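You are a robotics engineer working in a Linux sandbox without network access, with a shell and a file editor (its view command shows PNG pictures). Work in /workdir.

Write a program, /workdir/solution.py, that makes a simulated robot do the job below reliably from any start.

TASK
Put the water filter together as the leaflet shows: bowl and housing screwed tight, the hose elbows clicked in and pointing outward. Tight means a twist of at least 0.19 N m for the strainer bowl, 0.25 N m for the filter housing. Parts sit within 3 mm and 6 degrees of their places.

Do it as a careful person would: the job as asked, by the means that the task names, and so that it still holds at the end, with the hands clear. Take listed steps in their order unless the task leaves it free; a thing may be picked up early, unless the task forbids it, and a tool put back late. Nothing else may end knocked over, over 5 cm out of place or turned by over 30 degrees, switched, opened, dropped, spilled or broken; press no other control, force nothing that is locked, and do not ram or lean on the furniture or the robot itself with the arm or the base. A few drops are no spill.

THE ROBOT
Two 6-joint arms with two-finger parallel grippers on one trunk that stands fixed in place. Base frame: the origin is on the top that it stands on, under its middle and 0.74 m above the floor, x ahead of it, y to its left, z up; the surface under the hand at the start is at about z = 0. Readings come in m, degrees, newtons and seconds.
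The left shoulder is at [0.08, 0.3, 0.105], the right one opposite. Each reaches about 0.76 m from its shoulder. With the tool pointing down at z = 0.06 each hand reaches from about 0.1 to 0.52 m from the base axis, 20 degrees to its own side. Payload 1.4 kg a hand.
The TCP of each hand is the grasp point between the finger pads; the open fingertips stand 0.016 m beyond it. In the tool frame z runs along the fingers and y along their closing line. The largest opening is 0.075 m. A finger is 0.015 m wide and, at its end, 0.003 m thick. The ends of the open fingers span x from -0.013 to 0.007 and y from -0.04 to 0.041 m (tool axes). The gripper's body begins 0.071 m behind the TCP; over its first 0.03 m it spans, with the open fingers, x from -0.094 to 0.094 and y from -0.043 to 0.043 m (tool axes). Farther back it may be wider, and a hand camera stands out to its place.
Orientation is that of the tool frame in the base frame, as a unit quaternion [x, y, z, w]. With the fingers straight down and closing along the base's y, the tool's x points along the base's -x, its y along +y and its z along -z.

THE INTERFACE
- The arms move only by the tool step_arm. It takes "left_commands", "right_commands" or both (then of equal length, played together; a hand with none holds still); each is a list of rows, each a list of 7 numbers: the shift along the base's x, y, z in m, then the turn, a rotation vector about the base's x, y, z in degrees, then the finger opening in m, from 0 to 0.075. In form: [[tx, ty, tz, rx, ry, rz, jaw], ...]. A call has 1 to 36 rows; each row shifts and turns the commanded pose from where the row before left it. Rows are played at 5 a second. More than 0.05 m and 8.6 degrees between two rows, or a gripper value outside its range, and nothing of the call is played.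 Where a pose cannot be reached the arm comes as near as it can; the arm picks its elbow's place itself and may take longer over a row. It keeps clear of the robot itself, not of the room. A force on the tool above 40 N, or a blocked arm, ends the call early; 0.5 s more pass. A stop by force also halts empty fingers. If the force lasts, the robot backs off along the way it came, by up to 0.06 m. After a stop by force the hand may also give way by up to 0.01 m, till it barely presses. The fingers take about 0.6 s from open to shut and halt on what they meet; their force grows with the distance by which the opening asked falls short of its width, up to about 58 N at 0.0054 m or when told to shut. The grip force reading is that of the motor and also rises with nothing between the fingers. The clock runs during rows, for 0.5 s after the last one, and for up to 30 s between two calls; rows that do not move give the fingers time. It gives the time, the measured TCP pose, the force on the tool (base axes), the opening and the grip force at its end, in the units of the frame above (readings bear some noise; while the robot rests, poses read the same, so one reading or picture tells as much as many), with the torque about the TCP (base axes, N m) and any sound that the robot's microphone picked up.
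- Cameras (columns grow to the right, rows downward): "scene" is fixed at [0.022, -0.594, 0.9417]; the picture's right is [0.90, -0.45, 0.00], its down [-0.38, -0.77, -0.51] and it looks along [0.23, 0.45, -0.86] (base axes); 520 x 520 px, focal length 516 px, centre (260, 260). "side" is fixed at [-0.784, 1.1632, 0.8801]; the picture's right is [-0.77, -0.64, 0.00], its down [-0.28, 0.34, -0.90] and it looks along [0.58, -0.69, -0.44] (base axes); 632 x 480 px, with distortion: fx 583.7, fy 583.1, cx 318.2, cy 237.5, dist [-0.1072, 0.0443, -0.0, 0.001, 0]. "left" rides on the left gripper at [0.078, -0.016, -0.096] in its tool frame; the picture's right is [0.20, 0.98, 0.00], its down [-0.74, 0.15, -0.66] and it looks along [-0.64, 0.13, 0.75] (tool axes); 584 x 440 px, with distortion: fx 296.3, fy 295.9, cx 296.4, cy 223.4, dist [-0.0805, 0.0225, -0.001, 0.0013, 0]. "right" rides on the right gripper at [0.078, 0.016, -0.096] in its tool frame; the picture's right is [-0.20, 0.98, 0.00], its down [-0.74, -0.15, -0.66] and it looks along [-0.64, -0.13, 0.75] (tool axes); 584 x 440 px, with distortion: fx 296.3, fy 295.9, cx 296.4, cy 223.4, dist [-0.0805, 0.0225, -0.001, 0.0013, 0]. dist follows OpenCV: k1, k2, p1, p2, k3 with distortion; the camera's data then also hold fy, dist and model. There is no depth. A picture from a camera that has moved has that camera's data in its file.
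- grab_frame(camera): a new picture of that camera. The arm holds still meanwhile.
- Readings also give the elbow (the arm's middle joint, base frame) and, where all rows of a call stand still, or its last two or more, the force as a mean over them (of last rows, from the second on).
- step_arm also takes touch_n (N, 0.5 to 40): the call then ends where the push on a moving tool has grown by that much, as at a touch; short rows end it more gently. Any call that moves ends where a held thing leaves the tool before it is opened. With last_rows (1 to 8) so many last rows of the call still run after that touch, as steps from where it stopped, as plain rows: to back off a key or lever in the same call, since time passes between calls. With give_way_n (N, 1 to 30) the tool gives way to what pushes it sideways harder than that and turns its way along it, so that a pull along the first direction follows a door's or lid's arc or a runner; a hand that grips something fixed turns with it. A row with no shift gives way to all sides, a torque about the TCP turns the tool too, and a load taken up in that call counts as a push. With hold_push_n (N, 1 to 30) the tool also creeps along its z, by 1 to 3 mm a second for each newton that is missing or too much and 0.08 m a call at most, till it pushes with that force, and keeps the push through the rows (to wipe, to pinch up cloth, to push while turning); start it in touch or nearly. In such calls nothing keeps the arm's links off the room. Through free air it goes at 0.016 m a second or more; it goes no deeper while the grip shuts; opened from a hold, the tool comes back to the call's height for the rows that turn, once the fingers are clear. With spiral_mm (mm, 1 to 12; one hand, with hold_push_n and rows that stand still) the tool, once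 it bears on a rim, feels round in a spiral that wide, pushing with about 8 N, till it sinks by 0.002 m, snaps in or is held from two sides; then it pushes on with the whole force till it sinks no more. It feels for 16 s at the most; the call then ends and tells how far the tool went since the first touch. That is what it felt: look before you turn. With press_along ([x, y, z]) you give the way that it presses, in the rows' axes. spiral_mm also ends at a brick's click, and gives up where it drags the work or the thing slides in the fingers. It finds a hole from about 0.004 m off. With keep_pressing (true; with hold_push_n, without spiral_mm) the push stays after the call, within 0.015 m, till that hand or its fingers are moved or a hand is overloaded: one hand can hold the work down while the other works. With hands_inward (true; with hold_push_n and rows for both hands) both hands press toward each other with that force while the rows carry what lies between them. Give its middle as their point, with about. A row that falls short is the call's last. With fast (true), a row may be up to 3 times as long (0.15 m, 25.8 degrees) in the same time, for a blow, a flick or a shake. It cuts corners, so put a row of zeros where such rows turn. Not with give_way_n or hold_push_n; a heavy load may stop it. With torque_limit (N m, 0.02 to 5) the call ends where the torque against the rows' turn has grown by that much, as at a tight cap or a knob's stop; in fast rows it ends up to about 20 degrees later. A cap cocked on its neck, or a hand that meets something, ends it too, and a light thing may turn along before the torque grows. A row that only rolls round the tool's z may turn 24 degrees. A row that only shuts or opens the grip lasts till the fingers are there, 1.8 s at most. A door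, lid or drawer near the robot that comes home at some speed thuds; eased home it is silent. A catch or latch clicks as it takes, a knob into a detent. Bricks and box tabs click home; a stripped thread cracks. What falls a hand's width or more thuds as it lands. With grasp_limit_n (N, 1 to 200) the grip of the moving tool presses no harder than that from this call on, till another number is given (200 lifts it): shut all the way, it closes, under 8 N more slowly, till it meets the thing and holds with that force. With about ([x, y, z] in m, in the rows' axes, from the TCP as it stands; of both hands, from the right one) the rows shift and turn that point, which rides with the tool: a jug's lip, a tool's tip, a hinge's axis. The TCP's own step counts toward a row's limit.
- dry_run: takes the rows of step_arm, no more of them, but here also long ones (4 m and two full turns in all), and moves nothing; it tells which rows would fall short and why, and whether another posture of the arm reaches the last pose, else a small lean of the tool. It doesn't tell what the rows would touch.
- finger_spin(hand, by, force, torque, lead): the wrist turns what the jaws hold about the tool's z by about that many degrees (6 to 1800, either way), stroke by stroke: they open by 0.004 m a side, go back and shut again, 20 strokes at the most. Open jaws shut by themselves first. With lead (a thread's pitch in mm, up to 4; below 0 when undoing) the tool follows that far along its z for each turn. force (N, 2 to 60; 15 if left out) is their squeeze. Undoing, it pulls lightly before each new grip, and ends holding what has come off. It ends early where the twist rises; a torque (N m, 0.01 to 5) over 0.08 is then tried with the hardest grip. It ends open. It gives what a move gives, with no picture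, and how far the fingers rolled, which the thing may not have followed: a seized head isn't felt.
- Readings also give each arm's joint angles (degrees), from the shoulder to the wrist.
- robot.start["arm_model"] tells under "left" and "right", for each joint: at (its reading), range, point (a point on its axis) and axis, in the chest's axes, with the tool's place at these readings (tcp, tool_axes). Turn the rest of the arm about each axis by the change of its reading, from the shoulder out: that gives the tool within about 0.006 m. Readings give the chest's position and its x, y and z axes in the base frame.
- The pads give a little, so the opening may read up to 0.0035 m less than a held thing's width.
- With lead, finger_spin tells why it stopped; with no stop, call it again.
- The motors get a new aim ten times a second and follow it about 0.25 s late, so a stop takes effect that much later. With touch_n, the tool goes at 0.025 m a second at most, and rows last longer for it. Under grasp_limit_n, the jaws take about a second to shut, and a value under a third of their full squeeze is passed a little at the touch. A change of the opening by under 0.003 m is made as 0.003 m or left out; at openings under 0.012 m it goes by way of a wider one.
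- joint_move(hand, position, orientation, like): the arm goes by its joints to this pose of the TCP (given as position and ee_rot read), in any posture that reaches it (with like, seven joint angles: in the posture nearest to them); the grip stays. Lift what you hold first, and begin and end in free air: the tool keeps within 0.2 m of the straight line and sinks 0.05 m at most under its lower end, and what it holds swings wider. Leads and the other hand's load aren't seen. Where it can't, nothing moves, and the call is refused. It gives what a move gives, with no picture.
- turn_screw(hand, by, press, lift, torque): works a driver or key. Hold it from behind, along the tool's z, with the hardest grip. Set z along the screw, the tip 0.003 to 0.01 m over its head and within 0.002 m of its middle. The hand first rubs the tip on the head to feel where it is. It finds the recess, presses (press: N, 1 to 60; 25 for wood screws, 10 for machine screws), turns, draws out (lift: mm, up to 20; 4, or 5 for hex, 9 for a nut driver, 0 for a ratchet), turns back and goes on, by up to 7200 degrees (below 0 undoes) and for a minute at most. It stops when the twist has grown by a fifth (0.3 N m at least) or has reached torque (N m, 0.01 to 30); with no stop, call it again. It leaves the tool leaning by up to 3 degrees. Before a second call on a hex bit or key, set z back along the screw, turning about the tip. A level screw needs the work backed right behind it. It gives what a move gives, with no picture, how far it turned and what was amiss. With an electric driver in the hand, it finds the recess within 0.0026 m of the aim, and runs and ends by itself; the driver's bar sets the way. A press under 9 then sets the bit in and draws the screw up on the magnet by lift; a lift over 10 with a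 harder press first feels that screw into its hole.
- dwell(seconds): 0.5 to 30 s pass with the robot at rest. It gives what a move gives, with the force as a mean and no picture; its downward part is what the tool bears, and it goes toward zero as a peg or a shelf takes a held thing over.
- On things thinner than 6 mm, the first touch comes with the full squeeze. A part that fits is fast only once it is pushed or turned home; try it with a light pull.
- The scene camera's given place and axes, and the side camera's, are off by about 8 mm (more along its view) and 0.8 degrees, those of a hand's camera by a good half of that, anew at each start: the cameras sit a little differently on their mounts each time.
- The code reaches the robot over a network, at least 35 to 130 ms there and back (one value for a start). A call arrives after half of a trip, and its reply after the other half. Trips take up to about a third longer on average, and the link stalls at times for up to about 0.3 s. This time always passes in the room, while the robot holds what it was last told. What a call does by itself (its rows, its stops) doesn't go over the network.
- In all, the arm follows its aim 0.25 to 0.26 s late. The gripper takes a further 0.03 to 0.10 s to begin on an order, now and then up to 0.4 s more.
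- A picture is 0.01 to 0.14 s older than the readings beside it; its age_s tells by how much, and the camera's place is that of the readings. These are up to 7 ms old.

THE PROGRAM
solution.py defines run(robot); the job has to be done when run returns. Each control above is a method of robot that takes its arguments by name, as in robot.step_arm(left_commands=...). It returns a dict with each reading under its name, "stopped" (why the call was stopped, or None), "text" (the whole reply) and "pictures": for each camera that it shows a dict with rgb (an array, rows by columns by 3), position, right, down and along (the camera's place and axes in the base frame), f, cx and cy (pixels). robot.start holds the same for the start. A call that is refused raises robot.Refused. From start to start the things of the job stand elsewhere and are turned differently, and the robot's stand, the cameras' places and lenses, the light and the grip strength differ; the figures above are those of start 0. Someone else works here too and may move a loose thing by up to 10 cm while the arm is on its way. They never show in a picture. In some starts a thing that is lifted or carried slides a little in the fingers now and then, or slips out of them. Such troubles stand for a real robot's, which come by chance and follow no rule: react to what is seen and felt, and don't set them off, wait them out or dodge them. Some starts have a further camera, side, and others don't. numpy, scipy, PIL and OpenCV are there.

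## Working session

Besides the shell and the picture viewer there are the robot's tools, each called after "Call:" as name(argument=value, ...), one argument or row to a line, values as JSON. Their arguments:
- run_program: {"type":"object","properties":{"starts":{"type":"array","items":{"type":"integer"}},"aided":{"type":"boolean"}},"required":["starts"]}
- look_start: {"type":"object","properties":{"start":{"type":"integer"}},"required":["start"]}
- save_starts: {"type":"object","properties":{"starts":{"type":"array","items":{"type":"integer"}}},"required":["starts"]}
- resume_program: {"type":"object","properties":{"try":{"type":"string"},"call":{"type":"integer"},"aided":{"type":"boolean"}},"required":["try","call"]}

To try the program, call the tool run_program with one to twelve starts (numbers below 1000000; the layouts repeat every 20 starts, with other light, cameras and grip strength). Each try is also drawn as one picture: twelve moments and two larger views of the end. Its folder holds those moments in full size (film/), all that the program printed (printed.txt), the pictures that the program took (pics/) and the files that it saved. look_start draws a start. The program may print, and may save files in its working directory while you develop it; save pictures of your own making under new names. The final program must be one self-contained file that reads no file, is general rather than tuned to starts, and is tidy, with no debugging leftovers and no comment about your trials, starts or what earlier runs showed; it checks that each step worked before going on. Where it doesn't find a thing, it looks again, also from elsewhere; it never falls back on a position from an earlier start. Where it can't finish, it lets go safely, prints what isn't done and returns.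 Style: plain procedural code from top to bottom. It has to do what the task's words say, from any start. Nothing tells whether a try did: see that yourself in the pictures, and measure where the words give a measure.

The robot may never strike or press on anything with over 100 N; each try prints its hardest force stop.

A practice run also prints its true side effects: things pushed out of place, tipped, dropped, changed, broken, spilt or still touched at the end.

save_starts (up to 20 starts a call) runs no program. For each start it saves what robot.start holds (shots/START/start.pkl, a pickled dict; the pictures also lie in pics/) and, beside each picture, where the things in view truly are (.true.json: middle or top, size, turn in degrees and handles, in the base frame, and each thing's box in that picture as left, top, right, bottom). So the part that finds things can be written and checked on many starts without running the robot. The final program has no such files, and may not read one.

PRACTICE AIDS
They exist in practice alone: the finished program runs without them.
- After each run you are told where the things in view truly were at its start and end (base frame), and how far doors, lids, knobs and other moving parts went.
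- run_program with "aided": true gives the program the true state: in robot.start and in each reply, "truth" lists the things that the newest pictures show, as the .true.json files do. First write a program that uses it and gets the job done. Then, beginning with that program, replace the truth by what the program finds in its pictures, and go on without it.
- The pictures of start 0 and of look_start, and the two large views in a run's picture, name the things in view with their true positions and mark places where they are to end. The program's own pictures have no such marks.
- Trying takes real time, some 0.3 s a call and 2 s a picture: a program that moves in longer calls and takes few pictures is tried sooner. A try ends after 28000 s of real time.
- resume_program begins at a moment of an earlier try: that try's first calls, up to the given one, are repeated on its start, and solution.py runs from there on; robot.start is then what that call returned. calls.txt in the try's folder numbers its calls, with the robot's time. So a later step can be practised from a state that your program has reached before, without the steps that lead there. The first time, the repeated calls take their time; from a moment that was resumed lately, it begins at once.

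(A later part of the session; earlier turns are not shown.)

```bash
cd /workdir/dev && cat src/50* src/55* src/58*
```

```text
# ---------------------------------------------------------------- the filter head
# Its frame lies on the bench under its middle, with x from IN to OUT.

HEAD_TOP = 0.042
PORT = {"green elbow": -0.124, "orange elbow": 0.124}
# x, radius and top of the threaded boss; radius and top of its spigot; radius of the spigot's dark bore
SMALL_BOSS = (-0.048, 0.019, 0.054, 0.009, 0.064, 0.0056)
LARGE_BOSS = (0.045, 0.023, 0.058, 0.006, 0.068, 0.0026)
BOARD = box((-0.172, -0.06, 0), (0.172, 0.06, 0.012))
HEAD_BODY = box((-0.148, -0.036, 0), (0.148, 0.036, HEAD_TOP))
BOSSES = [solid for x, r, top, rs, tip, _ in (SMALL_BOSS, LARGE_BOSS)
          for solid in (tube(r, HEAD_TOP, top, x), tube(rs, top, tip, x))]


def head_outline(eye):
    flat, raised = [], []
    for x, tone in ((PORT["green elbow"], GREEN), (PORT["orange elbow"], RED)):
        flat += [circle(x, 0, HEAD_TOP, 0.014, tone, 40), circle(x, 0, HEAD_TOP, 0.0067, -np.array(tone), 20)]
    for x, _, top, radius, tip, bore in (SMALL_BOSS, LARGE_BOSS):
        foot = circle(x, 0, top, radius, LIGHT)
        raised += [circle(x, 0, tip, bore, DARK, 20), foot[facing(foot, eye) > 0.2],
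                   flanks(x, 0, top + 0.001, tip - 0.003, radius, WHITE, eye, 4)]
    rounding = 0.003
    for out, across, length in (((1, 0, 0), 0.148, 0.028), ((-1, 0, 0), 0.148, 0.028),
                                ((0, 1, 0), 0.036, 0.14), ((0, -1, 0), 0.036, 0.14)):
        out = np.array(out, float)
        along = np.cross(UP, out)
        far = eye @ out < across
        middle = out * (across - rounding) + UP * (HEAD_TOP - rounding if far else 0.012 + rounding)
        normal = unit(np.cross(along, eye - middle))
        normal *= np.sign(normal @ out)
        middle = middle + normal * rounding
        flat.append(segment(middle - along * length, middle + along * length, normal, GREY, int(length / 0.0045)))
    screws = np.vstack([circle(x, y, 0.012, 0.0041, GREY, 10) for x in (-0.159, 0.159) for y in (-0.048, 0.048)])
    flat = np.vstack(flat + [screws[~hidden(screws[:, :3], eye, [HEAD_BODY], 2 * MM)]])
    return np.vstack([flat[~hidden(flat[:, :3], eye, BOSSES, 2 * MM)]] + raised)


def head_marks(view):
    """What may be the head's coloured rings and white spigots: a list of each,
    with the pixel, the place along the head and the height."""
    light, red, blue = colours(view)
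    grey = (blue > 0.25) & (red < -0.05) & (light < -0.1)
    rings, spigots = [], []
    for name, mask in (("green elbow", (red < -0.55) & (blue < 0.6)), ("orange elbow", (red > 0.25) & (blue < 0.1)),
                       ("spigot", (blue > 0.2) & (red > -0.35) & (light > -0.1))):
        for patch in blobs(mask & ~view["mask"], 20)[:20]:
            rim = cv2.convexHull(patch)[:, 0].astype(float)
            middle = (rim.max(0) + rim.min(0)) / 2
            size = np.ptp(on_level(view, rim, HEAD_TOP), axis=0)[:2]
            if size.max() > 0.045 or lookup(grey, middle + 1.4 * (rim - middle), False).mean() < 0.5:
                continue
            if name == "spigot":
                spigots += [(middle, boss[0], boss[4] - 0.004) for boss in (SMALL_BOSS, LARGE_BOSS)]
            elif size.min() > 0.019:
                rings.append((middle, PORT[name], HEAD_TOP))
    return rings, spigots


def head_guesses(view):
    """The poses that pairs of marks give for the head, those from marks far apart first."""
    eye = camera_of(view)[:3, 3]
    rings, spigots = head_marks(view)
    guesses = []
    for k, (pixel, x, z) in enumerate(rings):
        for other_pixel, other_x, other_z in rings[:k] + spigots:
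            a, b = on_level(view, pixel, z)[0], on_level(view, other_pixel, other_z)[0]
            scale = abs(other_x - x) / (norm((b - a)[:2]) + 1e-6)
            if 0.8 < scale < 1.25:
                R = axes(UP, (b - a) * (other_x - x))
                guesses.append((-abs(other_x - x), frame(R, eye + scale * (a - eye) - R @ [x, 0, z])))
    return [pose for _, pose in sorted(guesses, key=lambda guess: guess[0])[:4]]


def sight_head(view, screens=(), sure=True):
    """Measures the head in a view and keeps that for the calibration. Returns the
    measured pose in the camera's axes, or None."""
    camera = camera_of(view)
    starts = [] if sure else [(pose, spread(15 * MM, 5 * DEG), (12, 9, 6, 4, 2, 2)) for pose in head_guesses(view)]
    if "head" in things:
        starts.append((things["head"], spread(4 * MM, 1.5 * DEG), (7, 4, 2, 2)))
    for start, prior, reaches in starts:
        pose, info, share, count = fit_pose(start, prior, head_outline, [(view, camera, screens, 0)], reaches)
        if share > 0.72 and count > 80:
            seen = inv(camera) @ pose
            things.setdefault("head", frame(axes(UP, pose[:3, 0]), pose[:3, 3] * [1, 1, 0]))
            job["sightings"].append(dict(hand=view["hand"], q=view["q"], drift=view["drift"], seen=seen, info=info,
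                                         share=share, count=count))
            return seen
    return None


def calibrate():
    """Fits both arms' errors and the head's place to all sightings of the head."""
    offset = {"left": 3, "right": 33}
    for _ in range(3):
        x = np.r_[0, 0, 0, arms["left"]["error"], arms["right"]["error"]]
        H = np.diag(1 / np.r_[1, 1, 1, ERROR_SPREAD, ERROR_SPREAD] ** 2)
        g = H @ (np.r_[0, 0, 0, ERROR_USUAL, ERROR_USUAL] - x)
        for s in job["sightings"]:
            def misfit(error):
                return difference(s["seen"], inv(camera_of(s, error)) @ things["head"])
            error = arms[s["hand"]]["error"]
            r = misfit(error)
            if "slope" not in s or abs(error - s["at"]).max() > DEG:
                s["at"], s["slope"] = error, np.array([misfit(error + 1e-6 * e) - r for e in np.eye(30)]).T / 1e-6
            J = np.zeros((6, 63))
            J[0, 0] = J[1, 1] = J[5, 2] = 1
            J[:, offset[s["hand"]]:offset[s["hand"]] + 30] = s["slope"]
            joints = s["slope"][:, ZERO] * 0.05 * DEG
            W = s["info"] @ np.linalg.inv(np.eye(6) + (joints @ joints.T + np.diag([0.15 * MM] * 3 + [0.04 * DEG] * 3) ** 2) @ s["info"])
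            s["misfit"], s["chi"] = r, r @ W @ r
            W = W / (1 + s["chi"] / 30) if s.get("fitted") else W
            s["fitted"] = True
            H += J.T @ W @ J
            g -= J.T @ W @ r
        step = np.linalg.solve(H, g)
        things["head"] = things["head"] @ shift(step[0], step[1]) @ turned(Z, step[2])
        for hand, arm in arms.items():
            arm["error"] = arm["error"] + step[offset[hand]:offset[hand] + 30]


# ---------------------------------------------------------------- the parts and what else is on the bench
# A part's frame lies in the end that goes down, with z along its axis; an elbow's spout points along x.

GAUZE, BOWL, RING, CARTRIDGE, HOUSING = "gauze strainer", "strainer bowl", "seal ring", "filter cartridge", "filter housing"
ELBOWS = tuple(PORT)
BLOCK, REST, LEAFLET = "elbow block", "seal rest", "leaflet"
PARTS = (GAUZE, BOWL, RING, CARTRIDGE, HOUSING) + ELBOWS
SIZE = {GAUZE: (0.013, 0.04), BOWL: (0.024, 0.058), RING: (0.0285, 0.004), CARTRIDGE: (0.019, 0.08), HOUSING: (0.0285, 0.098)}
STEM, SPOUT = 0.019, shift(z=0.0364) @ turned(Y, 90 * DEG)
ELBOW = [tube(0.0102, STEM, 0.047), tube(0.006, 0, STEM)] + placed(SPOUT, [tube(0.0056, 0, 0.0377)])
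FACE = turned(X, -26.4 * DEG)
SOLIDS = {name: [tube(radius, 0, height)] for name, (radius, height) in SIZE.items()} | dict.fromkeys(ELBOWS, ELBOW) | {
    "head": [BOARD, HEAD_BODY] + BOSSES,
    BLOCK: [box((-0.07, -0.03, 0), (0.07, 0.03, 0.026))],
    REST: [box((-0.04, -0.035, 0), (0.04, 0.035, 0.008)), box((-0.007, -0.035, 0), (0.007, 0.035, 0.018))],
    LEAFLET: placed(FACE, [box((-0.21, 0, 0), (0.21, 0.06, 0.3))]) + [box((-0.21, 0.07, 0), (0.21, 0.2, 0.14))]}
MIDDLE = {name: solids[0][1][:3, 3] for name, solids in SOLIDS.items()} | dict.fromkeys(ELBOWS, np.array([0.007, 0, 0.029]))
MIDDLE[LEAFLET] = np.zeros(3)


def capped_outline(name, cap, body, bore, cap_tone, body_tone, eye):
    """A round part with a cap of another colour on each end."""
    radius, height = SIZE[name]
    rows = [unhidden(lathe([(radius, z), (radius, z + cap)], cap_tone, eye, 0.002), eye,
                     [tube(body - 0.0015, cap + MM, height - cap - MM), tube(radius, height - cap - z, height - z)])
            for z in (0, height - cap)]
    if body_tone:
        rows.append(unhidden(flanks(0, 0, cap + MM, height - cap - MM, body, body_tone, eye, 12), eye,
                             [tube(radius - MM, z, z + cap - MM) for z in (0, height - cap + MM)]))
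    if bore and abs(unit(eye - MIDDLE[name])[2]) > 0.35:
        rows.append(circle(0, 0, height * (eye[2] > height / 2), bore, DARK, 24))
    return np.vstack(rows)


def elbow_outline(tone, eye, in_port):
    """Edges in front of the elbow's own colour don't show; a port has a ring of that colour."""
    body, stem, spout = ELBOW
    side = apply(inv(SPOUT), eye)
    barbs = [flanks(0, 0, z, z + 0.002, radius, tone, side, 1) for start in (0.014, 0.02, 0.026, 0.032)
             for z, radius in ((start + 0.001, 0.0055), (start + 0.003, 0.0052))]
    barbs = moved(SPOUT, np.vstack(barbs + [lathe([(-0.0052, 0.036), (0.0048, 0.0379)], tone, side, 0.002)]))
    trunk = lathe([(0.0101, STEM), (0.0101, 0.045), (0.0083, 0.0468)], tone, eye, 0.002)
    rows = []
    for edges, other in ((trunk, placed(SPOUT, [tube(0.007, 0.004, 0.014)]) + [spout]), (barbs, [body])):
        alike = other + [tube(0.014, STEM - MM, STEM)] if in_port else other
        rows.append(edges[~hidden(eye + 2 * (edges[:, :3] - eye), eye, alike, 0.5 * MM)])
    pin = lathe([(0.0046, 0), (0.006, 0.0014), (-0.006, STEM)], WHITE, eye, 0.002)
    return np.vstack([unhidden(np.vstack(rows), eye, [stem])] + [unhidden(pin, eye, [body, spout])] * (not in_port))


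def outline_of(name, in_place=False):
    """The function that gives a thing's outline as seen from an eye in its own frame.
    In its place, the gauze's grey sides don't show against the head, and the clear bowl shows by its rim, not its tint."""
    def outline(eye):
        if name in ELBOWS:
            return elbow_outline(GREEN if name == ELBOWS[0] else RED, eye, in_place)
        if name == GAUZE:
            return capped_outline(name, 0.003, 0.0123, 0.0092, WHITE, None if in_place else GREY, eye)
        if name == CARTRIDGE:
            return capped_outline(name, 0.005, 0.0182, 0, DARK, WHITE, eye)
        if name == BOWL and in_place:
            return lathe([(0.024, 0), (0.024, 0.0535), (0.0205, 0.0575)], WHITE, eye)
        if name == BOWL:
            return lathe([(0.021, 0.0007), (0.021, 0.0573)], GREY, eye)
        if name == HOUSING:
            rows = lathe([(0.0285, 0), (0.0285, 0.0938), (0.0245, 0.098)], BLUE, eye)
            return np.vstack([rows, circle(0, 0, 0, 0.0235, DARK)]) if unit(eye)[2] < -0.25 else rows
        if name == RING:
            bore = np.vstack([circle(0, 0, z, 0.0234, GREEN, 48) for z in (0, 0.004)])
            bore[:, 6:9] *= -1
            bore[:, 9:] *= -1
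            return np.vstack([lathe([(0.0285, 0), (0.0285, 0.004)], RED, eye),
                              bore[(facing(bore, eye) < 0) == ((bore[:, 2] > 0.002) == (eye[2] > 0.002))]])
        if name == BLOCK:
            return np.vstack([box_outline(SOLIDS[name][0], WOODY, eye, 0.005)]
                             + [circle(x, 0, 0.026, 0.0066, DARK, 16) for x in (-0.035, 0.035)])
        if name == REST:
            return np.vstack([unhidden(box_outline(SOLIDS[name][0], WOODY, eye, 0.003), eye, SOLIDS[name][1:])]
                             + [segment((x, -0.015, 0.018), (x, 0.015, 0.018), (np.sign(x), 0, 0), LIGHT, 14)
                                for x in (-0.0067, 0.0067)])
        return moved(FACE, np.vstack([segment((-0.21, 0, 0), (0.21, 0, 0), -UP, GREY, 50)]
                                     + [segment((x, 0, 0), (x, 0, 0.12), (np.sign(x), 0, 0), WHITE, 16) for x in (-0.21, 0.21)]))
    return outline


def ways_to_rest(name):
    """The poses in which a thing can stay on the bench, about its middle, each with
    the range of turns in which it looks different."""
    if name in ELBOWS:
        lying = [shift(z=0.0092) @ turned(Y, 7.5 * DEG) @ turned(X, a * DEG) @ shift(*-MIDDLE[name]) for a in (-90, 90)]
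        return [(pose, 360) for pose in lying + [shift(-MIDDLE[name][0])]]
    if name in SIZE and name != RING:
        radius, height = SIZE[name]
        lying = shift(z=radius) @ turned(Y, 90 * DEG) @ shift(z=-height / 2)
        if name == HOUSING:
            return [(lying, 360), (shift(), 1), (shift(z=height) @ turned(X, math.pi), 1)]
        return [(lying, 180), (shift(), 1)]
    return {RING: [(shift(z=0.018), 1), (shift(), 1)], LEAFLET: [(turned(Z, -150 * DEG), 120)]}.get(name, [(shift(), 180)])


def colour_mask(name, view):
    """The pixels that have the thing's colour."""
    light, red, blue = colours(view)
    if name == ELBOWS[0]:
        return (red < -0.5) & (blue < 0.6)
    if name == ELBOWS[1]:
        return (red > 0.2) & (red + light / 3 > 0.22) & (blue < -0.1) & (red + blue < 0.35)
    if name == RING:
        return (red > 0.5) & (red + blue > 0.35)
    if name == HOUSING:
        return blue > 0.85
    if name in (BLOCK, REST):
        return (red > 0.06) & (red < 0.36) & (blue < -0.12)
    if name == LEAFLET:
        return (blue > 0.25) & (blue < 0.8) & (light > -0.45)
    return (blue > 0.18) & (blue < 0.8) & (red > -0.55) & (red < 0.05)


def middle_of(name):
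    return apply(things[name], MIDDLE[name])


# ---------------------------------------------------------------- the parts' places on the head

# For each part: its place along the head; the height of its lower end when it is home, and where it
# is let go; and the heights of the narrow places on its way down, each with the play that it has there.
WAY_DOWN = {GAUZE: (SMALL_BOSS[0], 0.054, 0.054, [(0.064, 0.9 * MM)]),
            BOWL: (SMALL_BOSS[0], 0.042, 0.05, [(0.094, 2 * MM), (0.054, MM)]),
            RING: (LARGE_BOSS[0], 0.042, 0.059, [(0.062, 0.9 * MM)]),
            CARTRIDGE: (LARGE_BOSS[0], 0.058, 0.058, [(0.068, 0.9 * MM)]),
            HOUSING: (LARGE_BOSS[0], 0.046, 0.053, [(0.138, 2 * MM), (0.058, MM)])} | {
    name: (x, HEAD_TOP - STEM, 0.034, [(HEAD_TOP, 0.8 * MM)]) for name, x in PORT.items()}
HOVER = 0.009
SOLIDS["fitted"] = [tube(SIZE[name][0], 0, WAY_DOWN[name][1] + SIZE[name][1], WAY_DOWN[name][0]) for name in (BOWL, HOUSING)]


def entry_height(name):
    """The height of a part's lower end at which it is clear of everything in its place."""
    return WAY_DOWN[name][3][0][0] + HOVER + 0.004


def seat_of(name):
    x, height, _, _ = WAY_DOWN[name]
    return things["head"] @ shift(x, 0, height) @ turned(Z, math.pi * (x < 0))


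def at_height(pose, height):
    return shift(z=height - pose[2, 3]) @ pose


def is_over_seat(name, pose):
    return name in WAY_DOWN and norm((pose - seat_of(name))[:2, 3]) < 0.016 and pose[2, 2] > 0.8


def lift_for(name):
    """How far a part has to be lifted to come free."""
    pose = things[name]
    return max(entry_height(name) - pose[2, 3], 0.01) if is_over_seat(name, pose) else 0.04


# ---------------------------------------------------------------- moving without bumping

ROOM_TO_SPARE = 0.015
TRAVEL_HEIGHT = 0.09
PARKED = np.radians([30, -20, 12, -8, 0, 0])
JOINT_REACH = np.array([0.35, 0.35, 0.3, 0.22, 0.16, 0.11])


def solids_of(without=()):
    """The solids of all known things, held ones too."""
    for hand, arm in arms.items():
        if arm["load"]:
            things[arm["load"]] = load_now(hand)
    return [solid for name, pose in things.items() if name not in without for solid in placed(pose, SOLIDS[name])]


def obstacles(hand, without=(), parked=False):
    """All that this arm must keep clear of, with room for what has not been found yet.
    With parked, the other arm is taken to be out of the way."""
    solids = [box((-0.5, -1.5, -0.5), (1.5, 1.5, job["level"] - 0.005))] + fixed_solids() + solids_of((*without, arms[hand]["load"]))
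    solids += placed(base_of(OTHER[hand]), [tube(0.08, 0, 0.4)]) if parked else arm_solids(OTHER[hand])
    if LEAFLET not in things:
        solids += placed(shift(0.43) @ turned(Z, -90 * DEG) @ FACE, [box((-0.45, 0, -0.1), (0.45, 0.4, 0.3))])
    if job["unknown"]:
        solids.append(box((0.1, -0.7, 0), (0.8, 0.7, job["unknown"])))
    return solids


def clearance(hand, q, gap, solids, load=None, cap=0.02):
    """For each row of joint angles, how far the arm, the hand and the points of its
    load stay from the solids and from the upper arm."""
    frames = true_links(hand, q, 0.0, arms[hand]["error"])
    tool = frames[-1]
    tips = FINGER_POINTS[:, 2] > -0.01
    groups = [(tool, finger_points(side, gap)[part], pad) for side in (-1, 1) for part, pad in ((tips, -0.004), (~tips, 0.0))]
    groups += [(tool, GRIPPER_POINTS, 0.003), (tool, skin(camera_solids(hand), 0.015), 0.006), (frames[4], LIMB_POINTS[4], 0.005)]
    groups += [] if load is None else [(tool, load, 0.0)]
    own = [nearness(inv(frames[1]) @ poses, points, LIMBS[1], cap + pad) - pad for poses, points, pad in groups]
    groups += [(frames[k], LIMB_POINTS[k], 0.008) for k in (2, 3)] + [(frames[1], UPPER_ARM_POINTS, 0.008)]
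    return np.min(own + [nearness(poses, points, solids, cap + pad) - pad for poses, points, pad in groups], 0)


def load_points(hand):
    arm = arms[hand]
    return skin(placed(arm["in hand"], SOLIDS[arm["load"]]), 0.012) if arm["load"] else None


def route(hand, goal, gaps):
    """Joint angles to pass on a way to the goal that is clear for these finger gaps, the goal last;
    None if there is none. Away from its ends the way keeps its distance and stays above the loose parts."""
    arm, random = arms[hand], job["random"]
    solids, load = obstacles(hand), load_points(hand)
    hanging = np.vstack([hand_corners(hand, max(gaps))] + ([] if load is None else [load]))
    wanted, growth, slack = np.array([(TRAVEL_HEIGHT, 0.35, 0.006)] + [(ROOM_TO_SPARE, 0.1, 0.001)] * len(gaps)).T

    def room(q):
        heights = apply(tool_at(hand, q), hanging)[..., 2].min(1)
        return np.transpose([heights] + [clearance(hand, q, gap, solids, load) for gap in gaps])

    ends = np.array([arm["aim"], goal])
    at_ends = room(ends)

    def clear(q):
        away = norm((q[:, None] - ends) * JOINT_REACH)[..., None]
        return np.all(room(q) > np.minimum((at_ends + np.maximum(away - 0.01, 0) * growth).min(1), wanted) - slack, 1)

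    def leg_is_clear(a, b):
        return clear(np.linspace(a, b, int(norm((b - a) * JOINT_REACH) / 0.008) + 3)).all()

    if leg_is_clear(*ends):
        return [goal]
    for count in (60, 200):
        tools = tool_at(hand, ends)
        raised = joints_for(hand, np.array([shift(*(UP * up - back * T[:3, 2])) @ T for T in tools
                                            for up in (0, 0.03, 0.06, 0.1) for back in (0, 0.03, 0.06) if up + back]))
        mixed = ends[0] + (ends[1] - ends[0]) * np.clip(random.uniform(-0.3, 1.3, (count, 1)), 0, 1)
        mixed[:, 1:] += (PARKED[1:] - mixed[:, 1:]) * random.uniform(0, 1, (count, 1)) * (random.random((count, 5)) < 0.8)
        nodes = np.vstack([raised, np.clip(mixed + random.normal(0, count / 1200, (count, 6)), LOW + 0.06, HIGH - 0.06)])
        nodes = nodes[joint_margin(nodes) > 2 * DEG]
        nodes = np.vstack([ends, nodes[clear(nodes)]])
        cost = norm((nodes[:, None] - nodes) * JOINT_REACH) + 0.04
        cost[0, 1] = cost[1, 0] = np.inf
        checked = set()
        for _ in range(2 * count):
            before = dijkstra(cost, indices=0, return_predecessors=True)[1]
            if before[1] < 0:
                break
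            way = [1]
            while way[0] != 0:
                way.insert(0, before[way[0]])
            for a, b in zip(way, way[1:]):
                if (a, b) not in checked and not leg_is_clear(nodes[a], nodes[b]):
                    cost[a, b] = cost[b, a] = np.inf
                    break
                checked.add((a, b))
            else:
                return list(nodes[way[1:]])
    return None


def go(hand, goal, jaw=None):
    """Takes the arm to these joint angles by a clear way; the jaws take their new opening
    where there is most room. Tells whether it got there."""
    arm = arms[hand]
    gaps = [arm["gap"]] + [jaw] * (jaw is not None and abs(jaw - arm["gap"]) > 0.002)
    stops = route(hand, goal, gaps) if joint_margin(goal) > 0 else None
    if stops is None:
        return False
    path = [arm["aim"]] + [q for a, b in zip([arm["aim"]] + stops, stops) for q in joint_line(hand, a, b)]
    if len(gaps) > 1:
        room = np.min([clearance(hand, np.array(path), gap, obstacles(hand)) for gap in np.linspace(*gaps, 4)], 0)
        k = room.argmax()
        if k and play(hand, path[1:k + 1])["cut"]:
            return False
        set_jaw(hand, jaw, grasp_limit_n=30)
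        path = path[k:]
    cut = play(hand, path, rest=3)["cut"]
    mend_aim(hand)
    return not cut


def park(hand):
    s = SIDE[hand]
    goal = PARKED * [s, 1, 1, 1, s, s]
    return abs(arms[hand]["aim"] - goal).max() < 2 * DEG or go(hand, goal)
```

```bash
cd /workdir/dev && cat src/60* src/65* src/70*
```

```text
# ---------------------------------------------------------------- choosing where to look from

CELLS = np.array([[x, y, 0.02] for x in np.arange(0.09, 0.64, 0.03) for y in np.arange(-0.555, 0.56, 0.03)])


def in_sight(view, cameras, points, reach):
    """Which points fall in the free field of a camera at each of these poses."""
    local = apply(inv(cameras), points)
    return (local[..., 2] > 0.06) & (norm(local) < reach) & ~lookup(view["mask"], pixels(view, local), True)


def screens_in(view, without=()):
    """The solids that may hide something in a view."""
    return solids_of(without) + view["robot"]


def view_options(hand, points, weights, aims, distances, slopes, bonus, without):
    """Clear places for this hand's camera, as (merit, hand, joint angles). It is better to keep the
    fingers above the loose parts, which may have been moved."""
    arm, random, count = arms[hand], job["random"], 4000
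    slope, around = np.radians(random.uniform(*slopes, count)), random.uniform(-math.pi, math.pi, count)
    way = np.c_[np.cos(slope) * np.cos(around), np.cos(slope) * np.sin(around), -np.sin(slope)]
    ray = np.c_[random.uniform(-0.45, 0.45, count), random.uniform(-0.5, -0.2, count), np.ones(count)]
    distance = random.uniform(*distances, count)
    cameras = (frame(axes(way, UP), aims[random.integers(len(aims), size=count)] - way * distance[:, None])
               @ turned(Z, random.uniform(-math.pi, math.pi, count)) @ inv(frame(axes(ray, (1, 0, 0)))))
    q = joints_for(hand, cameras @ inv(mount_of(hand)))
    keep = np.flatnonzero(joint_margin(q) > 3 * DEG)[:700]
    solids = obstacles(hand)
    keep = keep[clearance(hand, q[keep], 0.0, solids) > ROOM_TO_SPARE]
    q, cameras, eyes = q[keep], cameras[keep], cameras[keep, :3, 3]
    view = dict(arm["lens"], hand=hand, gap=0.0)
    view["mask"] = hand_mask(view, 14)
    seen = in_sight(view, cameras, points, distances[1] + 0.1)
    merit = bonus(hand, q, eyes) - 0.5 * (distance[keep] - distances[0]) - 0.1 * norm((q - arm["aim"]) * JOINT_REACH)
    merit += 3 * np.minimum(apply(tool_at(hand, q), hand_corners(hand, 0.0))[..., 2].min(1), 0.07)
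    best = np.argsort(-(seen @ weights + merit))[:60]
    shares = (seen[best] & ~hidden(points, eyes[best, None], solids_of(without) + fixed_solids() + arm_solids(OTHER[hand]), 2 * MM)) @ weights
    return [(share + merit[k], hand, q[k]) for share, k in zip(shares, best) if share > 0]


def look_at(hands, points, distances, slopes=(35, 80), weights=None, aims=None, bonus=None, without=()):
    """Takes one of the cameras to where it sees most of the points, with distances and slopes
    of its line of sight in these ranges. Returns the view, or None."""
    weights = np.full(len(points), 1 / len(points)) if weights is None else weights
    aims = points.mean(0)[None] if aims is None else aims
    options = [option for hand in hands for option in
               view_options(hand, points, weights, aims, distances, slopes, bonus or (lambda *_: 0.0), without)]
    for _, hand, q in sorted(options, key=lambda option: -option[0])[:4]:
        if go(hand, q, 0.0):
            return snap(hand)
    return None


def from_another_side(target, views, worth=0.6):
    """A bonus for eyes that look at the target across the lines of sight of these views."""
    def bonus(hand, q, eyes):
        sines = [norm(np.cross(unit(eyes - target), unit(camera_of(view)[:3, 3] - target))) for view in views]
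        return worth * np.min(sines, 0) if views else 0.0
    return bonus


def free_hands():
    return [hand for hand, arm in arms.items() if not arm["load"]]


def look_further(unseen):
    """A view of as much as may be of the bench's cells that still have weight; these then lose it."""
    if unseen.sum() < 1e-6:
        return None
    aims = CELLS[job["random"].choice(len(CELLS), 200, p=unseen / unseen.sum())]
    view = look_at(free_hands(), CELLS, (0.22, 0.32), (40, 85), unseen / min(unseen.sum(), 150 * unseen.max()), aims)
    if view is not None:
        seen = in_sight(dict(view, mask=hand_mask(view, 20)), camera_of(view), CELLS, 0.42)
        seen &= ~hidden(CELLS, camera_of(view)[:3, 3], screens_in(view))
        view["gain"] = np.count_nonzero(unseen[seen])
        unseen[seen] = 0
    return view


# ---------------------------------------------------------------- finding things

EDGE_TOLERANCE = {BOWL: 1.3, LEAFLET: 2.0, HOUSING: 1.4}


def extent_of(name):
    return 0.45 if name == LEAFLET else 2 * max(max(half) for _, _, half in SOLIDS[name]) + 0.01 * (name in ELBOWS)


def sight_of(view, name, pose, slack):
    """A view with what fit_pose needs to look for a thing at this pose. The clear bowl's
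    tint fades toward its outline, and makes an edge only in a small picture."""
    camera, screens = camera_of(view), screens_in(view, (RING, REST) if name in (RING, REST) else (name,))
    factor = min(norm((camera - pose)[:3, 3]) / 0.45, 1) if name == BOWL and not is_over_seat(name, pose) else 1
    return reduced(view, factor), camera, screens, slack


def seeds_of(name, view):
    """The patches of the thing's colour that no known thing explains: for each, how well its
    size suits the thing, and its place if it is on the bench or at two greater heights."""
    uv = np.argwhere((colour_mask(name, view) & ~view["mask"])[::3, ::3])[:, ::-1] * 3
    if len(uv) < 4:
        return []
    eye, height = camera_of(view)[:3, 3], 0.0 if name == LEAFLET else min(extent_of(name) / 3, 0.025)
    places = on_level(view, uv, height)
    keep = (abs(places[:, :2] - [0.37, 0]) < [0.36, 0.66]).all(1) & (norm(places - eye) < 0.5)
    unlike = ("head", BLOCK, REST) if name in ELBOWS + (RING, HOUSING) else (RING,) if name == REST else ()
    screens = screens_in(view, (name, *unlike))
    keep[keep] = ~hidden(places[keep], eye, screens, 3 * MM)
    mask = np.zeros(view["mask"][::3, ::3].shape, bool)
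    mask[uv[keep, 1] // 3, uv[keep, 0] // 3] = True
    seeds = []
    for patch in blobs(mask, 4)[:12]:
        places = on_level(view, 3 * patch, height)
        seed = places[np.argmin(norm(places - eye))] if name == LEAFLET else np.median(places, 0)
        area = len(patch) * (3 * norm(seed - eye) / view["f"] / extent_of(name)) ** 2
        length = np.ptp(places, axis=0).max() / extent_of(name)
        if area > (0.015 if name == LEAFLET else 0.05):
            seeds.append((math.exp(-math.log(area / 0.4) ** 2 / 2 - max(length - 1.2, 0) ** 2),
                          [seed + (eye - seed) * up / (eye[2] - height) for up in (0, 0.025, 0.05)]))
    return seeds


def likely_places(name, views):
    """The places where the views agree best that the thing may be."""
    seeds = [seed for view in views for seed in seeds_of(name, view)]
    worth, places = np.array([seed[0] for seed in seeds]), np.array([seed[1] for seed in seeds]).reshape(-1, 3, 3)
    near = np.exp(-(norm(places[:, None] - places) / extent_of(name) / 0.3) ** 2)
    chosen = []
    while worth.any() and len(chosen) < 16:
        votes = np.einsum("i,ijh,j->ih", worth, near, worth) * ([1, 0.8, 0.7] if name in PARTS else [1, 0, 0])
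        k, level = np.unravel_index(votes.argmax(), votes.shape)
        chosen.append(places[k, level])
        worth[near[k, :, level] > 0.06] = 0
    return chosen


def levels_at(name, place):
    """The heights on which a thing seen at this place may rest."""
    below = place * [1, 1, 0] + 0.005 * UP
    return [0.0] + [top for under, top in (("head", HEAD_TOP), (BLOCK, 0.026)) if name in PARTS and under in things and place[2] > top
                    and nearness(inv(things[under])[None], below[None], [HEAD_BODY] if under == "head" else SOLIDS[BLOCK])[0] < 0.01]


def spot(name, view, seed, count=3):
    """The resting poses about the seed whose outlines match the picture best, with their scores."""
    camera, outline, extent = camera_of(view), outline_of(name), extent_of(name)
    back, step = inv(camera), min(extent / 14, 0.012)
    grid = np.arange(-0.6 * extent, 0.601 * extent, step)
    shifts = np.array([[x, y, 0] for x in grid for y in grid])
    coarse = step * view["f"] / norm(seed - camera[:3, 3])
    logs = cv2.GaussianBlur(np.log(view["rgb"].astype(np.float32) + 12), (0, 0), 0.3 * coarse + 0.3)
    logs[view["mask"]] = np.nan
    found = []
    for level, (rest, turns) in product(levels_at(name, seed), ways_to_rest(name)):
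        for turn in np.radians(np.arange(0, turns, 4 if name == LEAFLET else 10)):
            pose = shift(seed[0], seed[1], level) @ turned(Z, turn) @ rest
            rows = outline(apply(inv(pose), camera[:3, 3]))
            rows = rows[::len(rows) // 70 + 1]
            across = project_edges(view, back @ pose, rows)[1] * (0.45 * coarse + 0.5)
            uv = pixels(view, apply(back @ pose, rows[:, :3]) + (shifts @ back[:3, :3].T)[:, None])
            contrast = np.nan_to_num(((lookup(logs, uv - across, np.nan) - lookup(logs, uv + across, np.nan)) * rows[:, 9:]).sum(-1))
            scores = (contrast / (abs(contrast) + 0.15)).mean(1)
            found.append((scores.max(), shift(*shifts[scores.argmax()]) @ pose))
    best = []
    for score, pose in sorted(found, key=lambda x: -x[0]):
        if all(norm(difference(pose, other)[3:]) > 35 * DEG or abs(pose - other)[2, 3] > 0.015 for _, other in best):
            best.append((score, pose))
    return best[:count]


def best_views(name, place, views, count=3):
    """The views that show this place best."""
    radius = 0.1 if name == LEAFLET else extent_of(name) / 2
    points = place + radius * np.array([[0, 0, 0], [1, 0, 0], [-1, 0, 0], [0, 1, 0], [0, -1, 0], [0, 0, 0.5]])
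    merits = []
    for view in views:
        camera = camera_of(view)
        seen = in_sight(view, camera, points, 0.5)
        if seen.sum() > 2:
            seen &= ~hidden(points + 0.01 * UP, camera[:3, 3], screens_in(view, (name, RING, REST)))
        merits.append(seen.mean() - 1.5 * norm(place - camera[:3, 3]) if seen.sum() > 2 else -9)
    return [views[k] for k in np.argsort(merits)[::-1][:count] if merits[k] > -9]


def fit_part(name, pose, prior, sights, reaches):
    """The share of a thing's edges that fit the sights, and its pose."""
    if not sights:
        return 0.0, pose
    prior = prior + np.diag([0, 0, 0, 0, 0, 1e6 * (name in SIZE)])
    outline = outline_of(name, is_over_seat(name, pose) and (name == BOWL or pose[2, 3] < seat_of(name)[2, 3] + 0.006))
    pose, _, share, count = fit_pose(pose, prior, outline, sights, reaches, EDGE_TOLERANCE.get(name, 1.1))
    return share * min(count / 50, 1), pose


def fit_thing(name, pose, views, reaches=(12, 8, 5, 3, 2), trusted=None):
    """Fits a thing that rests about at pose to the views, wholly believing the trusted one."""
    tilt = 12 * DEG if name in ELBOWS else 3 * DEG if name in PARTS and name != BOWL else 0.3 * DEG
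    rise = 6 * MM if name in PARTS and name != BOWL else 0.5 * MM
    prior = spread((0.01, 0.01, rise), (tilt, tilt, 12 * DEG), shift(*-apply(pose, MIDDLE[name])) @ pose)
    return fit_part(name, pose, prior, [sight_of(view, name, pose, 0 if view is trusted else 2.5) for view in views], reaches)


def coloured_share(name, pose, views):
    """How much of what the thing would cover in the views has its colour."""
    points = circle(0, 0, 0.004, 0.026, RED)[:, :3] if name == RING else skin(SOLIDS[name][:1], extent_of(name) / 10)
    shares = [lookup(colour_mask(name, view), uv[~lookup(view["mask"], uv, True)], False)
              for view in views for uv in [pixels(view, apply(inv(camera_of(view)) @ pose, points))]]
    return np.concatenate(shares + [[0]]).mean()


def centred_on_paper(pose, views):
    """The leaflet's pose, slid along its lower edge to where the views show its paper."""
    along = np.arange(-0.5, 0.501, 0.005)
    points = apply(pose @ FACE, along[:, None] * [1, 0, 0] + [0, 0, 0.012])
    votes = np.zeros(len(along))
    for view in views:
        camera = camera_of(view)
        seen = in_sight(view, camera, points, 0.55) & ~hidden(points, camera[:3, 3], screens_in(view, (LEAFLET,)), 5 * MM)
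        uv = pixels(view, apply(inv(camera), points))
        votes += seen * (1.0 * lookup(colour_mask(LEAFLET, view), uv, False) - (lookup(colours(view)[2], uv, 1) < 0.15))
    width = 2 * SOLIDS[LEAFLET][0][2][0]
    return pose @ shift(along[np.argmax(np.convolve(np.sign(votes), np.ones(round(width / 0.005)), "same"))])


def is_plausible(name, pose, views):
    """Whether a fitted thing rests on something, is free of the others and has its colour."""
    points = apply(pose, skin(SOLIDS[name], extent_of(name) / 6))
    lowest, apart = points[:, 2].min(), nearness(shift()[None], points, solids_of((name, RING, REST)) + fixed_solids())[0]
    rests = lowest > -0.008 and apart > -0.007 and (lowest < (0.03 if name == RING else 0.012) or apart < 0.007)
    return coloured_share(name, pose, views) > 0.15 and (name == LEAFLET or is_over_seat(name, pose) or rests)


def find_in(name, fresh, views):
    """The best match for a thing that shows in the fresh views, checked in all views:
    the share of edges that fit, the pose, and how many views see it."""
    places = [middle_of(RING)] if name == REST and RING in things else likely_places(name, fresh)
    guesses = [guess for place in places for view in best_views(name, place, views, 2) for guess in spot(name, view, place)]
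    best = (0.0, None, 0)
    for score, pose in sorted(guesses, key=lambda guess: -guess[0])[:10]:
        checks = best_views(name, apply(pose, MIDDLE[name]), views) if score > 0.12 else []
        if checks:
            share, pose = fit_thing(name, pose, checks)
            if name == LEAFLET:
                share, pose = fit_thing(name, centred_on_paper(pose, views), best_views(name, pose[:3, 3], views, 5))
            if share > best[0] and is_plausible(name, pose, checks):
                best = (share, pose, len(checks))
    return best


# ---------------------------------------------------------------- getting to know the bench

SIGHTINGS_PER_ARM = 11
SURE = {BOWL: 0.62, LEAFLET: 0.5, REST: 0.55, BLOCK: 0.6}   # the share of a thing's edges that have to fit
BEYOND_DOUBT = 0.81


class Unfinished(Exception):
    """A step that can't be done."""


def require(condition, trouble):
    if not condition:
        raise Unfinished(trouble)


def is_sure(name, share):
    return share > SURE.get(name, 0.76)


def weights_about(place, radius):
    return np.exp(-norm((CELLS - place)[:, :2] / radius) ** 2) + 1e-3


def note_head(view, sure=True):
    """Improves the calibration if the view shows the head."""
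    seen = sight_head(view, screens_in(view, ("head",)), sure)
    if seen is not None:
        calibrate()
    return seen


def find_head(views):
    for _ in range(3):
        unseen = weights_about([0.3, 0, 0], 0.25)
        for _ in range(8):
            view = look_further(unseen)
            if view is not None:
                views.append(view)
                if note_head(view, sure=False) is not None:
                    return
    raise Unfinished("the filter head was not found")


def learn_arm(hand, views):
    """Looks at the head from many postures, so that the calibration can tell the arm's errors."""
    def postures():
        return np.array([s["q"] for s in job["sightings"] if s["hand"] == hand]).reshape(-1, 6)

    def unlike(hand, q, eyes):
        return 0.8 * norm((q[:, None] - np.vstack([postures(), tried])) * [1.2, 1, 1, 1, 1, 0.6]).min(1)

    tried = [arms[hand]["aim"]]
    for _ in range(2 * SIGHTINGS_PER_ARM):
        points = apply(things["head"], [[x, y, HEAD_TOP] for x in np.linspace(-0.14, 0.14, 8) for y in (-0.03, 0.03)])
        view = look_at([hand], points, (0.18, 0.3), (38, 89), bonus=unlike if len(postures()) else None, without=("head",))
        if view is not None:
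            views.append(view)
            tried.append(view["q"])
            note_head(view, sure=len(postures()) > 5)
        if len(postures()) >= SIGHTINGS_PER_ARM:
            break
    require(len(postures()) > SIGHTINGS_PER_ARM / 2, f"the {hand} camera gets no good view of the filter head")
    park(hand)


def cover(unseen, views, count):
    """Adds views until the cells that have weight have been seen. Returns the new ones."""
    fresh = []
    while len(fresh) < count and (unseen > 0).sum() > 0.02 * len(CELLS):
        view = look_further(unseen)
        if view is None or view["gain"] < 4:
            break
        fresh.append(view)
    views += fresh
    return fresh


def survey():
    """Calibrates both arms and finds all things on the bench."""
    views = []
    for hand in arms:
        park(hand)
    find_head(views)
    for hand in sorted(arms, key=lambda hand: hand != views[-1]["hand"]):
        learn_arm(hand, views)
    wanted = [LEAFLET, HOUSING, RING, REST, BLOCK, *ELBOWS, CARTRIDGE, GAUZE, BOWL]
    for attempt in range(4):
        cover(np.ones(len(CELLS)), views, 14)
        for name in list(wanted):
            share, pose, count = find_in(name, views, views)
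            if is_sure(name, share) and (count > 1 or attempt > 1):
                things[name] = pose
                wanted.remove(name)
        if not wanted:
            break
    for hand in arms:
        park(hand)
    job["unknown"] = 0.0 if LEAFLET in things else job["unknown"]


# ---------------------------------------------------------------- choosing a grasp

BACK_OFF = 0.045
TOUCHING = 0.004
SPARE = 0.016
LEANS = (0, 12, 24, 34, 42, 50, 58, 68, 79, 90, 101, 112, 125, -12, -24, -36, -48, -58, -68, -79, -90, -101, -112, -125)
GRIP_FORCE = {GAUZE: 9, BOWL: 35, RING: 8, CARTRIDGE: 15, HOUSING: 45} | dict.fromkeys(ELBOWS, 25)


def grasp_at(line, lean, pad, width, merit):
    """A grasp that closes along the y axis of line, a frame on the part whose origin comes between
    that point (x, z) of the pads. The tool leans from the part's axis by lean degrees."""
    pose = line @ turned(Y, (lean + 180) * DEG) @ shift(-pad[0], 0, -pad[1])
    return dict(pose=pose, width=width, opening=width + SPARE, merit=merit - abs(lean) / 300)


def lengthwise_grasp(side, lean, depth, skew, merit):
    """A grasp from an elbow's back to the tip of its spout."""
    line = shift(z=0.0364) @ turned(Z, side * (90 + skew) * DEG) @ shift(y=-side * 0.0138)
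    return grasp_at(line, lean, (0.001, depth), 0.048, merit)


def upright_grasps():
    """Grasps from above for an elbow that stands."""
    return ([grasp_at(shift(z=0.036) @ turned(Z, spin), lean, (0, 0.004), 0.0202, 1)
             for spin in (0, math.pi) for lean in (0, -10, 10, -20, 20, 30, 40)]
            + [lengthwise_grasp(side, lean, 0.006, 0, 0.65) for side in (-1, 1) for lean in (0, -12, 12, 24, 36)])


def spout_grasps():
    """Grasps that serve only to turn a standing elbow."""
    return [grasp_at(shift(0.03, 0, 0.0364) @ turned(X, roll * DEG) @ turned(Z, spin), lean, (0, 0.009), 0.011, 0.6)
            for roll in (0, -23, 23) for spin in (0, math.pi) for lean in (0, -20, 20, 40)]


def elbow_grasps():
    """For one that lies, there are grasps that serve to plug it in, and others, across its body,
    stem, spout or bend and from end to end, that serve only to lay it down in a better way."""
    lengthwise = [lengthwise_grasp(side, lean, depth, 7.5 * np.sign(lean), 1.1 - 20 * depth)
                  for side in (-1, 1) for lean in LEANS for depth in (0.008, 0.0105)]
    lines = [((0, 0, 0.0225), -UP, 0.0202, 0.8), ((0, 0, 0.01), -UP, 0.012, 0.5), ((0.028, 0, 0.0364), (1, 0, 0), 0.011, 0.6),
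             ((0, 0, 0.0235), (1, 0, 0), 0.047, 0.7), ((0, 0, 0.0235), (-1, 0, 0), 0.047, 0.7),
             ((0.0035, 0, 0.0365), (1, 0, 1), 0.029, 0.5), ((0.0035, 0, 0.0365), (-1, 0, -1), 0.029, 0.5)]
    others = [grasp_at(frame(axes((0, side, 0), back), place) @ turned(X, roll * DEG), lean, (0.001, 0.011), width, merit - abs(roll) / 200)
              for place, back, width, merit in lines for side in (-1, 1) for lean in (0, -15, 15, -30, 30, 45, 58)
              for roll in (0, -20, 20)[:3 if width < 0.03 else 1]]
    return upright_grasps() + lengthwise + others


def round_grasps(name):
    """Grasps near the upper end, and for a long part that lies, some from the side farther down."""
    radius, height = SIZE[name]
    if name == RING:
        return [grasp_at(shift(0, side * 0.026, 0.002), lean, (0.0007 + lean / 12000, depth), 0.005, merit)
                for side in (-1, 1) for lean in (0, 15, 30, -15, -30) for depth, merit in ((0.014, 1), (0.0154, 0.6))]
    depths = {GAUZE: (0.013,), BOWL: (0.018, 0.036), CARTRIDGE: (0.02, 0.032, 0.055), HOUSING: (0.02, 0.032, 0.05, 0.075)}[name]
    return [grasp_at(shift(z=height - below), lean, (-0.001, 0.004), 2 * radius, 1 - 3 * below - 0.15 * (below > 0.035))
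            for below in depths for lean in LEANS if below < 0.035 or abs(lean) > 45]


def grasps_of(name):
    return elbow_grasps() if name in ELBOWS else round_grasps(name)


def turns_of(name, pose, any_way=False):
    """The poses that are as good as this one for a grasp."""
    if name in ELBOWS and not any_way:
        return pose[None]
    if abs(pose[2, 2]) < 0.9:
        return frame(axes(pose[:3, 2], UP), pose[:3, 3]) @ turned(Z, np.radians([0, 180, -12, 12, 168, 192, -24, 24, 156, 204]))
    return pose @ turned(Z, np.radians(np.arange(0, 360, 12)))


def lowest_of(name, pose):
    return apply(pose, skin(SOLIDS[name], 0.003))[:, 2].min()


def ease_of(hand, name, grasp, poses, rise):
    """For any array of poses of a part, how easily (0 to 1) the hand comes in to hold it
    by this grasp and lifts it, or does the reverse."""
    tools = poses.reshape(-1, 4, 4) @ grasp["pose"]
    stations = [tools, tools @ shift(z=-BACK_OFF / 2), tools @ shift(z=-BACK_OFF), shift(z=rise / 2) @ tools, shift(z=rise) @ tools]
    q = joints_for(hand, np.array(stations))
    ease = np.minimum((joint_margin(q).min(0) - 2 * DEG) / (10 * DEG), 1)
    ease *= (abs(tools[:, 2, 1]) < 0.42) & (apply(tools, hand_corners(hand, grasp["opening"]))[..., 2].min(1) > job["level"] + 0.5 * MM)
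    keep = np.flatnonzero(ease > 0)
    if len(keep):
        room = clearance(hand, q[:, keep].reshape(-1, 6), grasp["opening"], obstacles(hand, (name,), parked=True))
        ease[keep] = np.minimum(ease[keep], ((room.reshape(len(q), -1).min(0) - TOUCHING) / 0.008).clip(0) ** 0.5)
    q = np.nan_to_num(q[0])
    ease *= 1 - 0.05 * norm(q[:, 3:] - [-0.6, 0, 0]) - 0.6 * abs(tools[:, 2, 1])
    for failed in arms[hand]["failed"]:
        ease *= 1 - 0.9 * np.exp(-(norm((q - failed) * JOINT_REACH) / 0.07) ** 2)
    return ease.clip(0).reshape(poses.shape[:-2])


def shun(hand, tool):
    """Makes later plans for this part avoid a posture in which something didn't work."""
    arms[hand]["failed"].append(np.nan_to_num(joints_for(hand, tool)))


def holds_at(name, poses, rise, choices):
    """Those of the choices (hand, grasp) that work at one of these poses of a part:
    (merit, hand, grasp, that pose), best first. An elbow's first pose is its best."""
    found = []
    for hand, grasp in choices:
        ease = grasp["merit"] * ease_of(hand, name, grasp, poses, rise) ** 0.5
        if name in ELBOWS:
            ease *= 0.93 + 0.07 * poses[:, :3, 0] @ poses[0, :3, 0]
        if ease.max() > 0:
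            found.append((ease.max(), hand, grasp, poses[ease.argmax()]))
    return sorted(found, key=lambda hold: -hold[0])


def free_spots(name, count=24):
    """Places on the bench with room to put a part down, those near it first."""
    spots = np.vstack([middle_of(name), CELLS[abs(CELLS[:, 1]) < 0.47]]) * [1, 1, 0]
    room = nearness(frame(None, spots), np.array([[0, 0, 0.005], [0, 0, 0.03]]), solids_of((name,)) + fixed_solids(), 0.2)
    spots = spots[room > extent_of(name) / 2 + 0.025]
    chosen = []
    for spot in spots[np.argsort(norm(spots - middle_of(name)) + norm(spots - things["head"][:3, 3]))]:
        if all(norm(spot - other) > 0.055 for other in chosen):
            chosen.append(spot)
    return np.array(chosen[:2 * count]).reshape(-1, 3)


def resting_poses(name):
    """For each way in which a part can be put down: that way, and its poses at the free
    spots, with those that look alike in one row."""
    spots = free_spots(name)
    for rest, _ in ways_to_rest(name):
        upright = rest[2, 2] > 0.9
        if len(spots) and not (upright and name in ELBOWS or rest[2, 2] < -0.9 or lowest_of(name, rest) > 0.005):
            poses = frame(None, spots)[:, None] @ turned(Z, np.radians(np.arange(0, 1 if upright else 360, 30)))
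            yield rest, poses.reshape(-1, 1, 4, 4) @ turns_of(name, rest)[slice(0, None, 2) if upright else slice(2)]


def first_holds(name):
    """The holds by which a part can be taken from where it lies; in a tight place the jaws open less."""
    job["level"] = min(lowest_of(name, things[name]), 0.002)
    grasps = grasps_of(name)
    grasps += [dict(grasp, opening=grasp["width"] + SPARE / 2, merit=0.6 * grasp["merit"]) for grasp in grasps]
    return holds_at(name, turns_of(name, things[name]), lift_for(name), product(arms, grasps))


def last_holds(name, choices):
    """The holds by which a part can be lowered to its place."""
    lowest = WAY_DOWN[name][2] + 0.007 * (name == RING)
    return holds_at(name, turns_of(name, at_height(seat_of(name), lowest), any_way=True), entry_height(name) - lowest, choices)


def relay_plan(name, first):
    """A way to put the part down elsewhere or turned, so that a hand can then take it to its place."""
    best, last = dict(merit=0), last_holds(name, product(arms, grasps_of(name)))
    for rest, poses in resting_poses(name) if first and last else ():
        merits = [np.array([np.minimum(merit, grasp["merit"] * ease_of(hand, name, grasp, poses, 0.04) ** 0.5)
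                            for merit, hand, grasp, _ in holds]) for holds in (first[:8], last)]
        both = merits[0] * merits[1].max((0, 2))[:, None] * (1 + 0.3 * (rest[2, 2] > 0.9) - 0.3 * norm(poses[..., :3, 3] - middle_of(name)))
        k, n, m = np.unravel_index(both.argmax(), both.shape)
        if both.max() > best["merit"]:
            best = dict(merit=both.max(), hand=first[k][1], grasp=first[k][2], here=first[k][3], there=poses[n, m], relay=True)
    return best


def plan_for(name):
    """How to take a part toward its place: the hand, the grasp, and the part's poses here
    and there. Where no good grasp serves at both ends, there is a place to put it down first."""
    first = first_holds(name)
    plan = max([dict(merit=min(merit, later), hand=hand, grasp=grasp, here=here, there=there, relay=False)
                for merit, hand, grasp, here in first for later, _, _, there in last_holds(name, [(hand, grasp)])],
               key=lambda plan: plan["merit"], default=dict(merit=0))
    if plan["merit"] < 0.35:
        relay = relay_plan(name, first)
        plan = relay if relay["merit"] > 1.5 * plan["merit"] else plan
    require(plan["merit"], f"no hand can bring the {name} from where it lies to its place")
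    return plan


def way_out(name):
    """A plan to move an elbow from where the bowl and the housing are going to hem it in; None if they aren't."""
    first, plan = first_holds(name), dict(merit=0)
    things["fitted"] = things["head"]
    if first and max([0] + [hold[0] for hold in first_holds(name)]) < min(0.3, 0.8 * first[0][0]):
        plan = relay_plan(name, first)
    del things["fitted"]
    return plan if plan["merit"] else None
```

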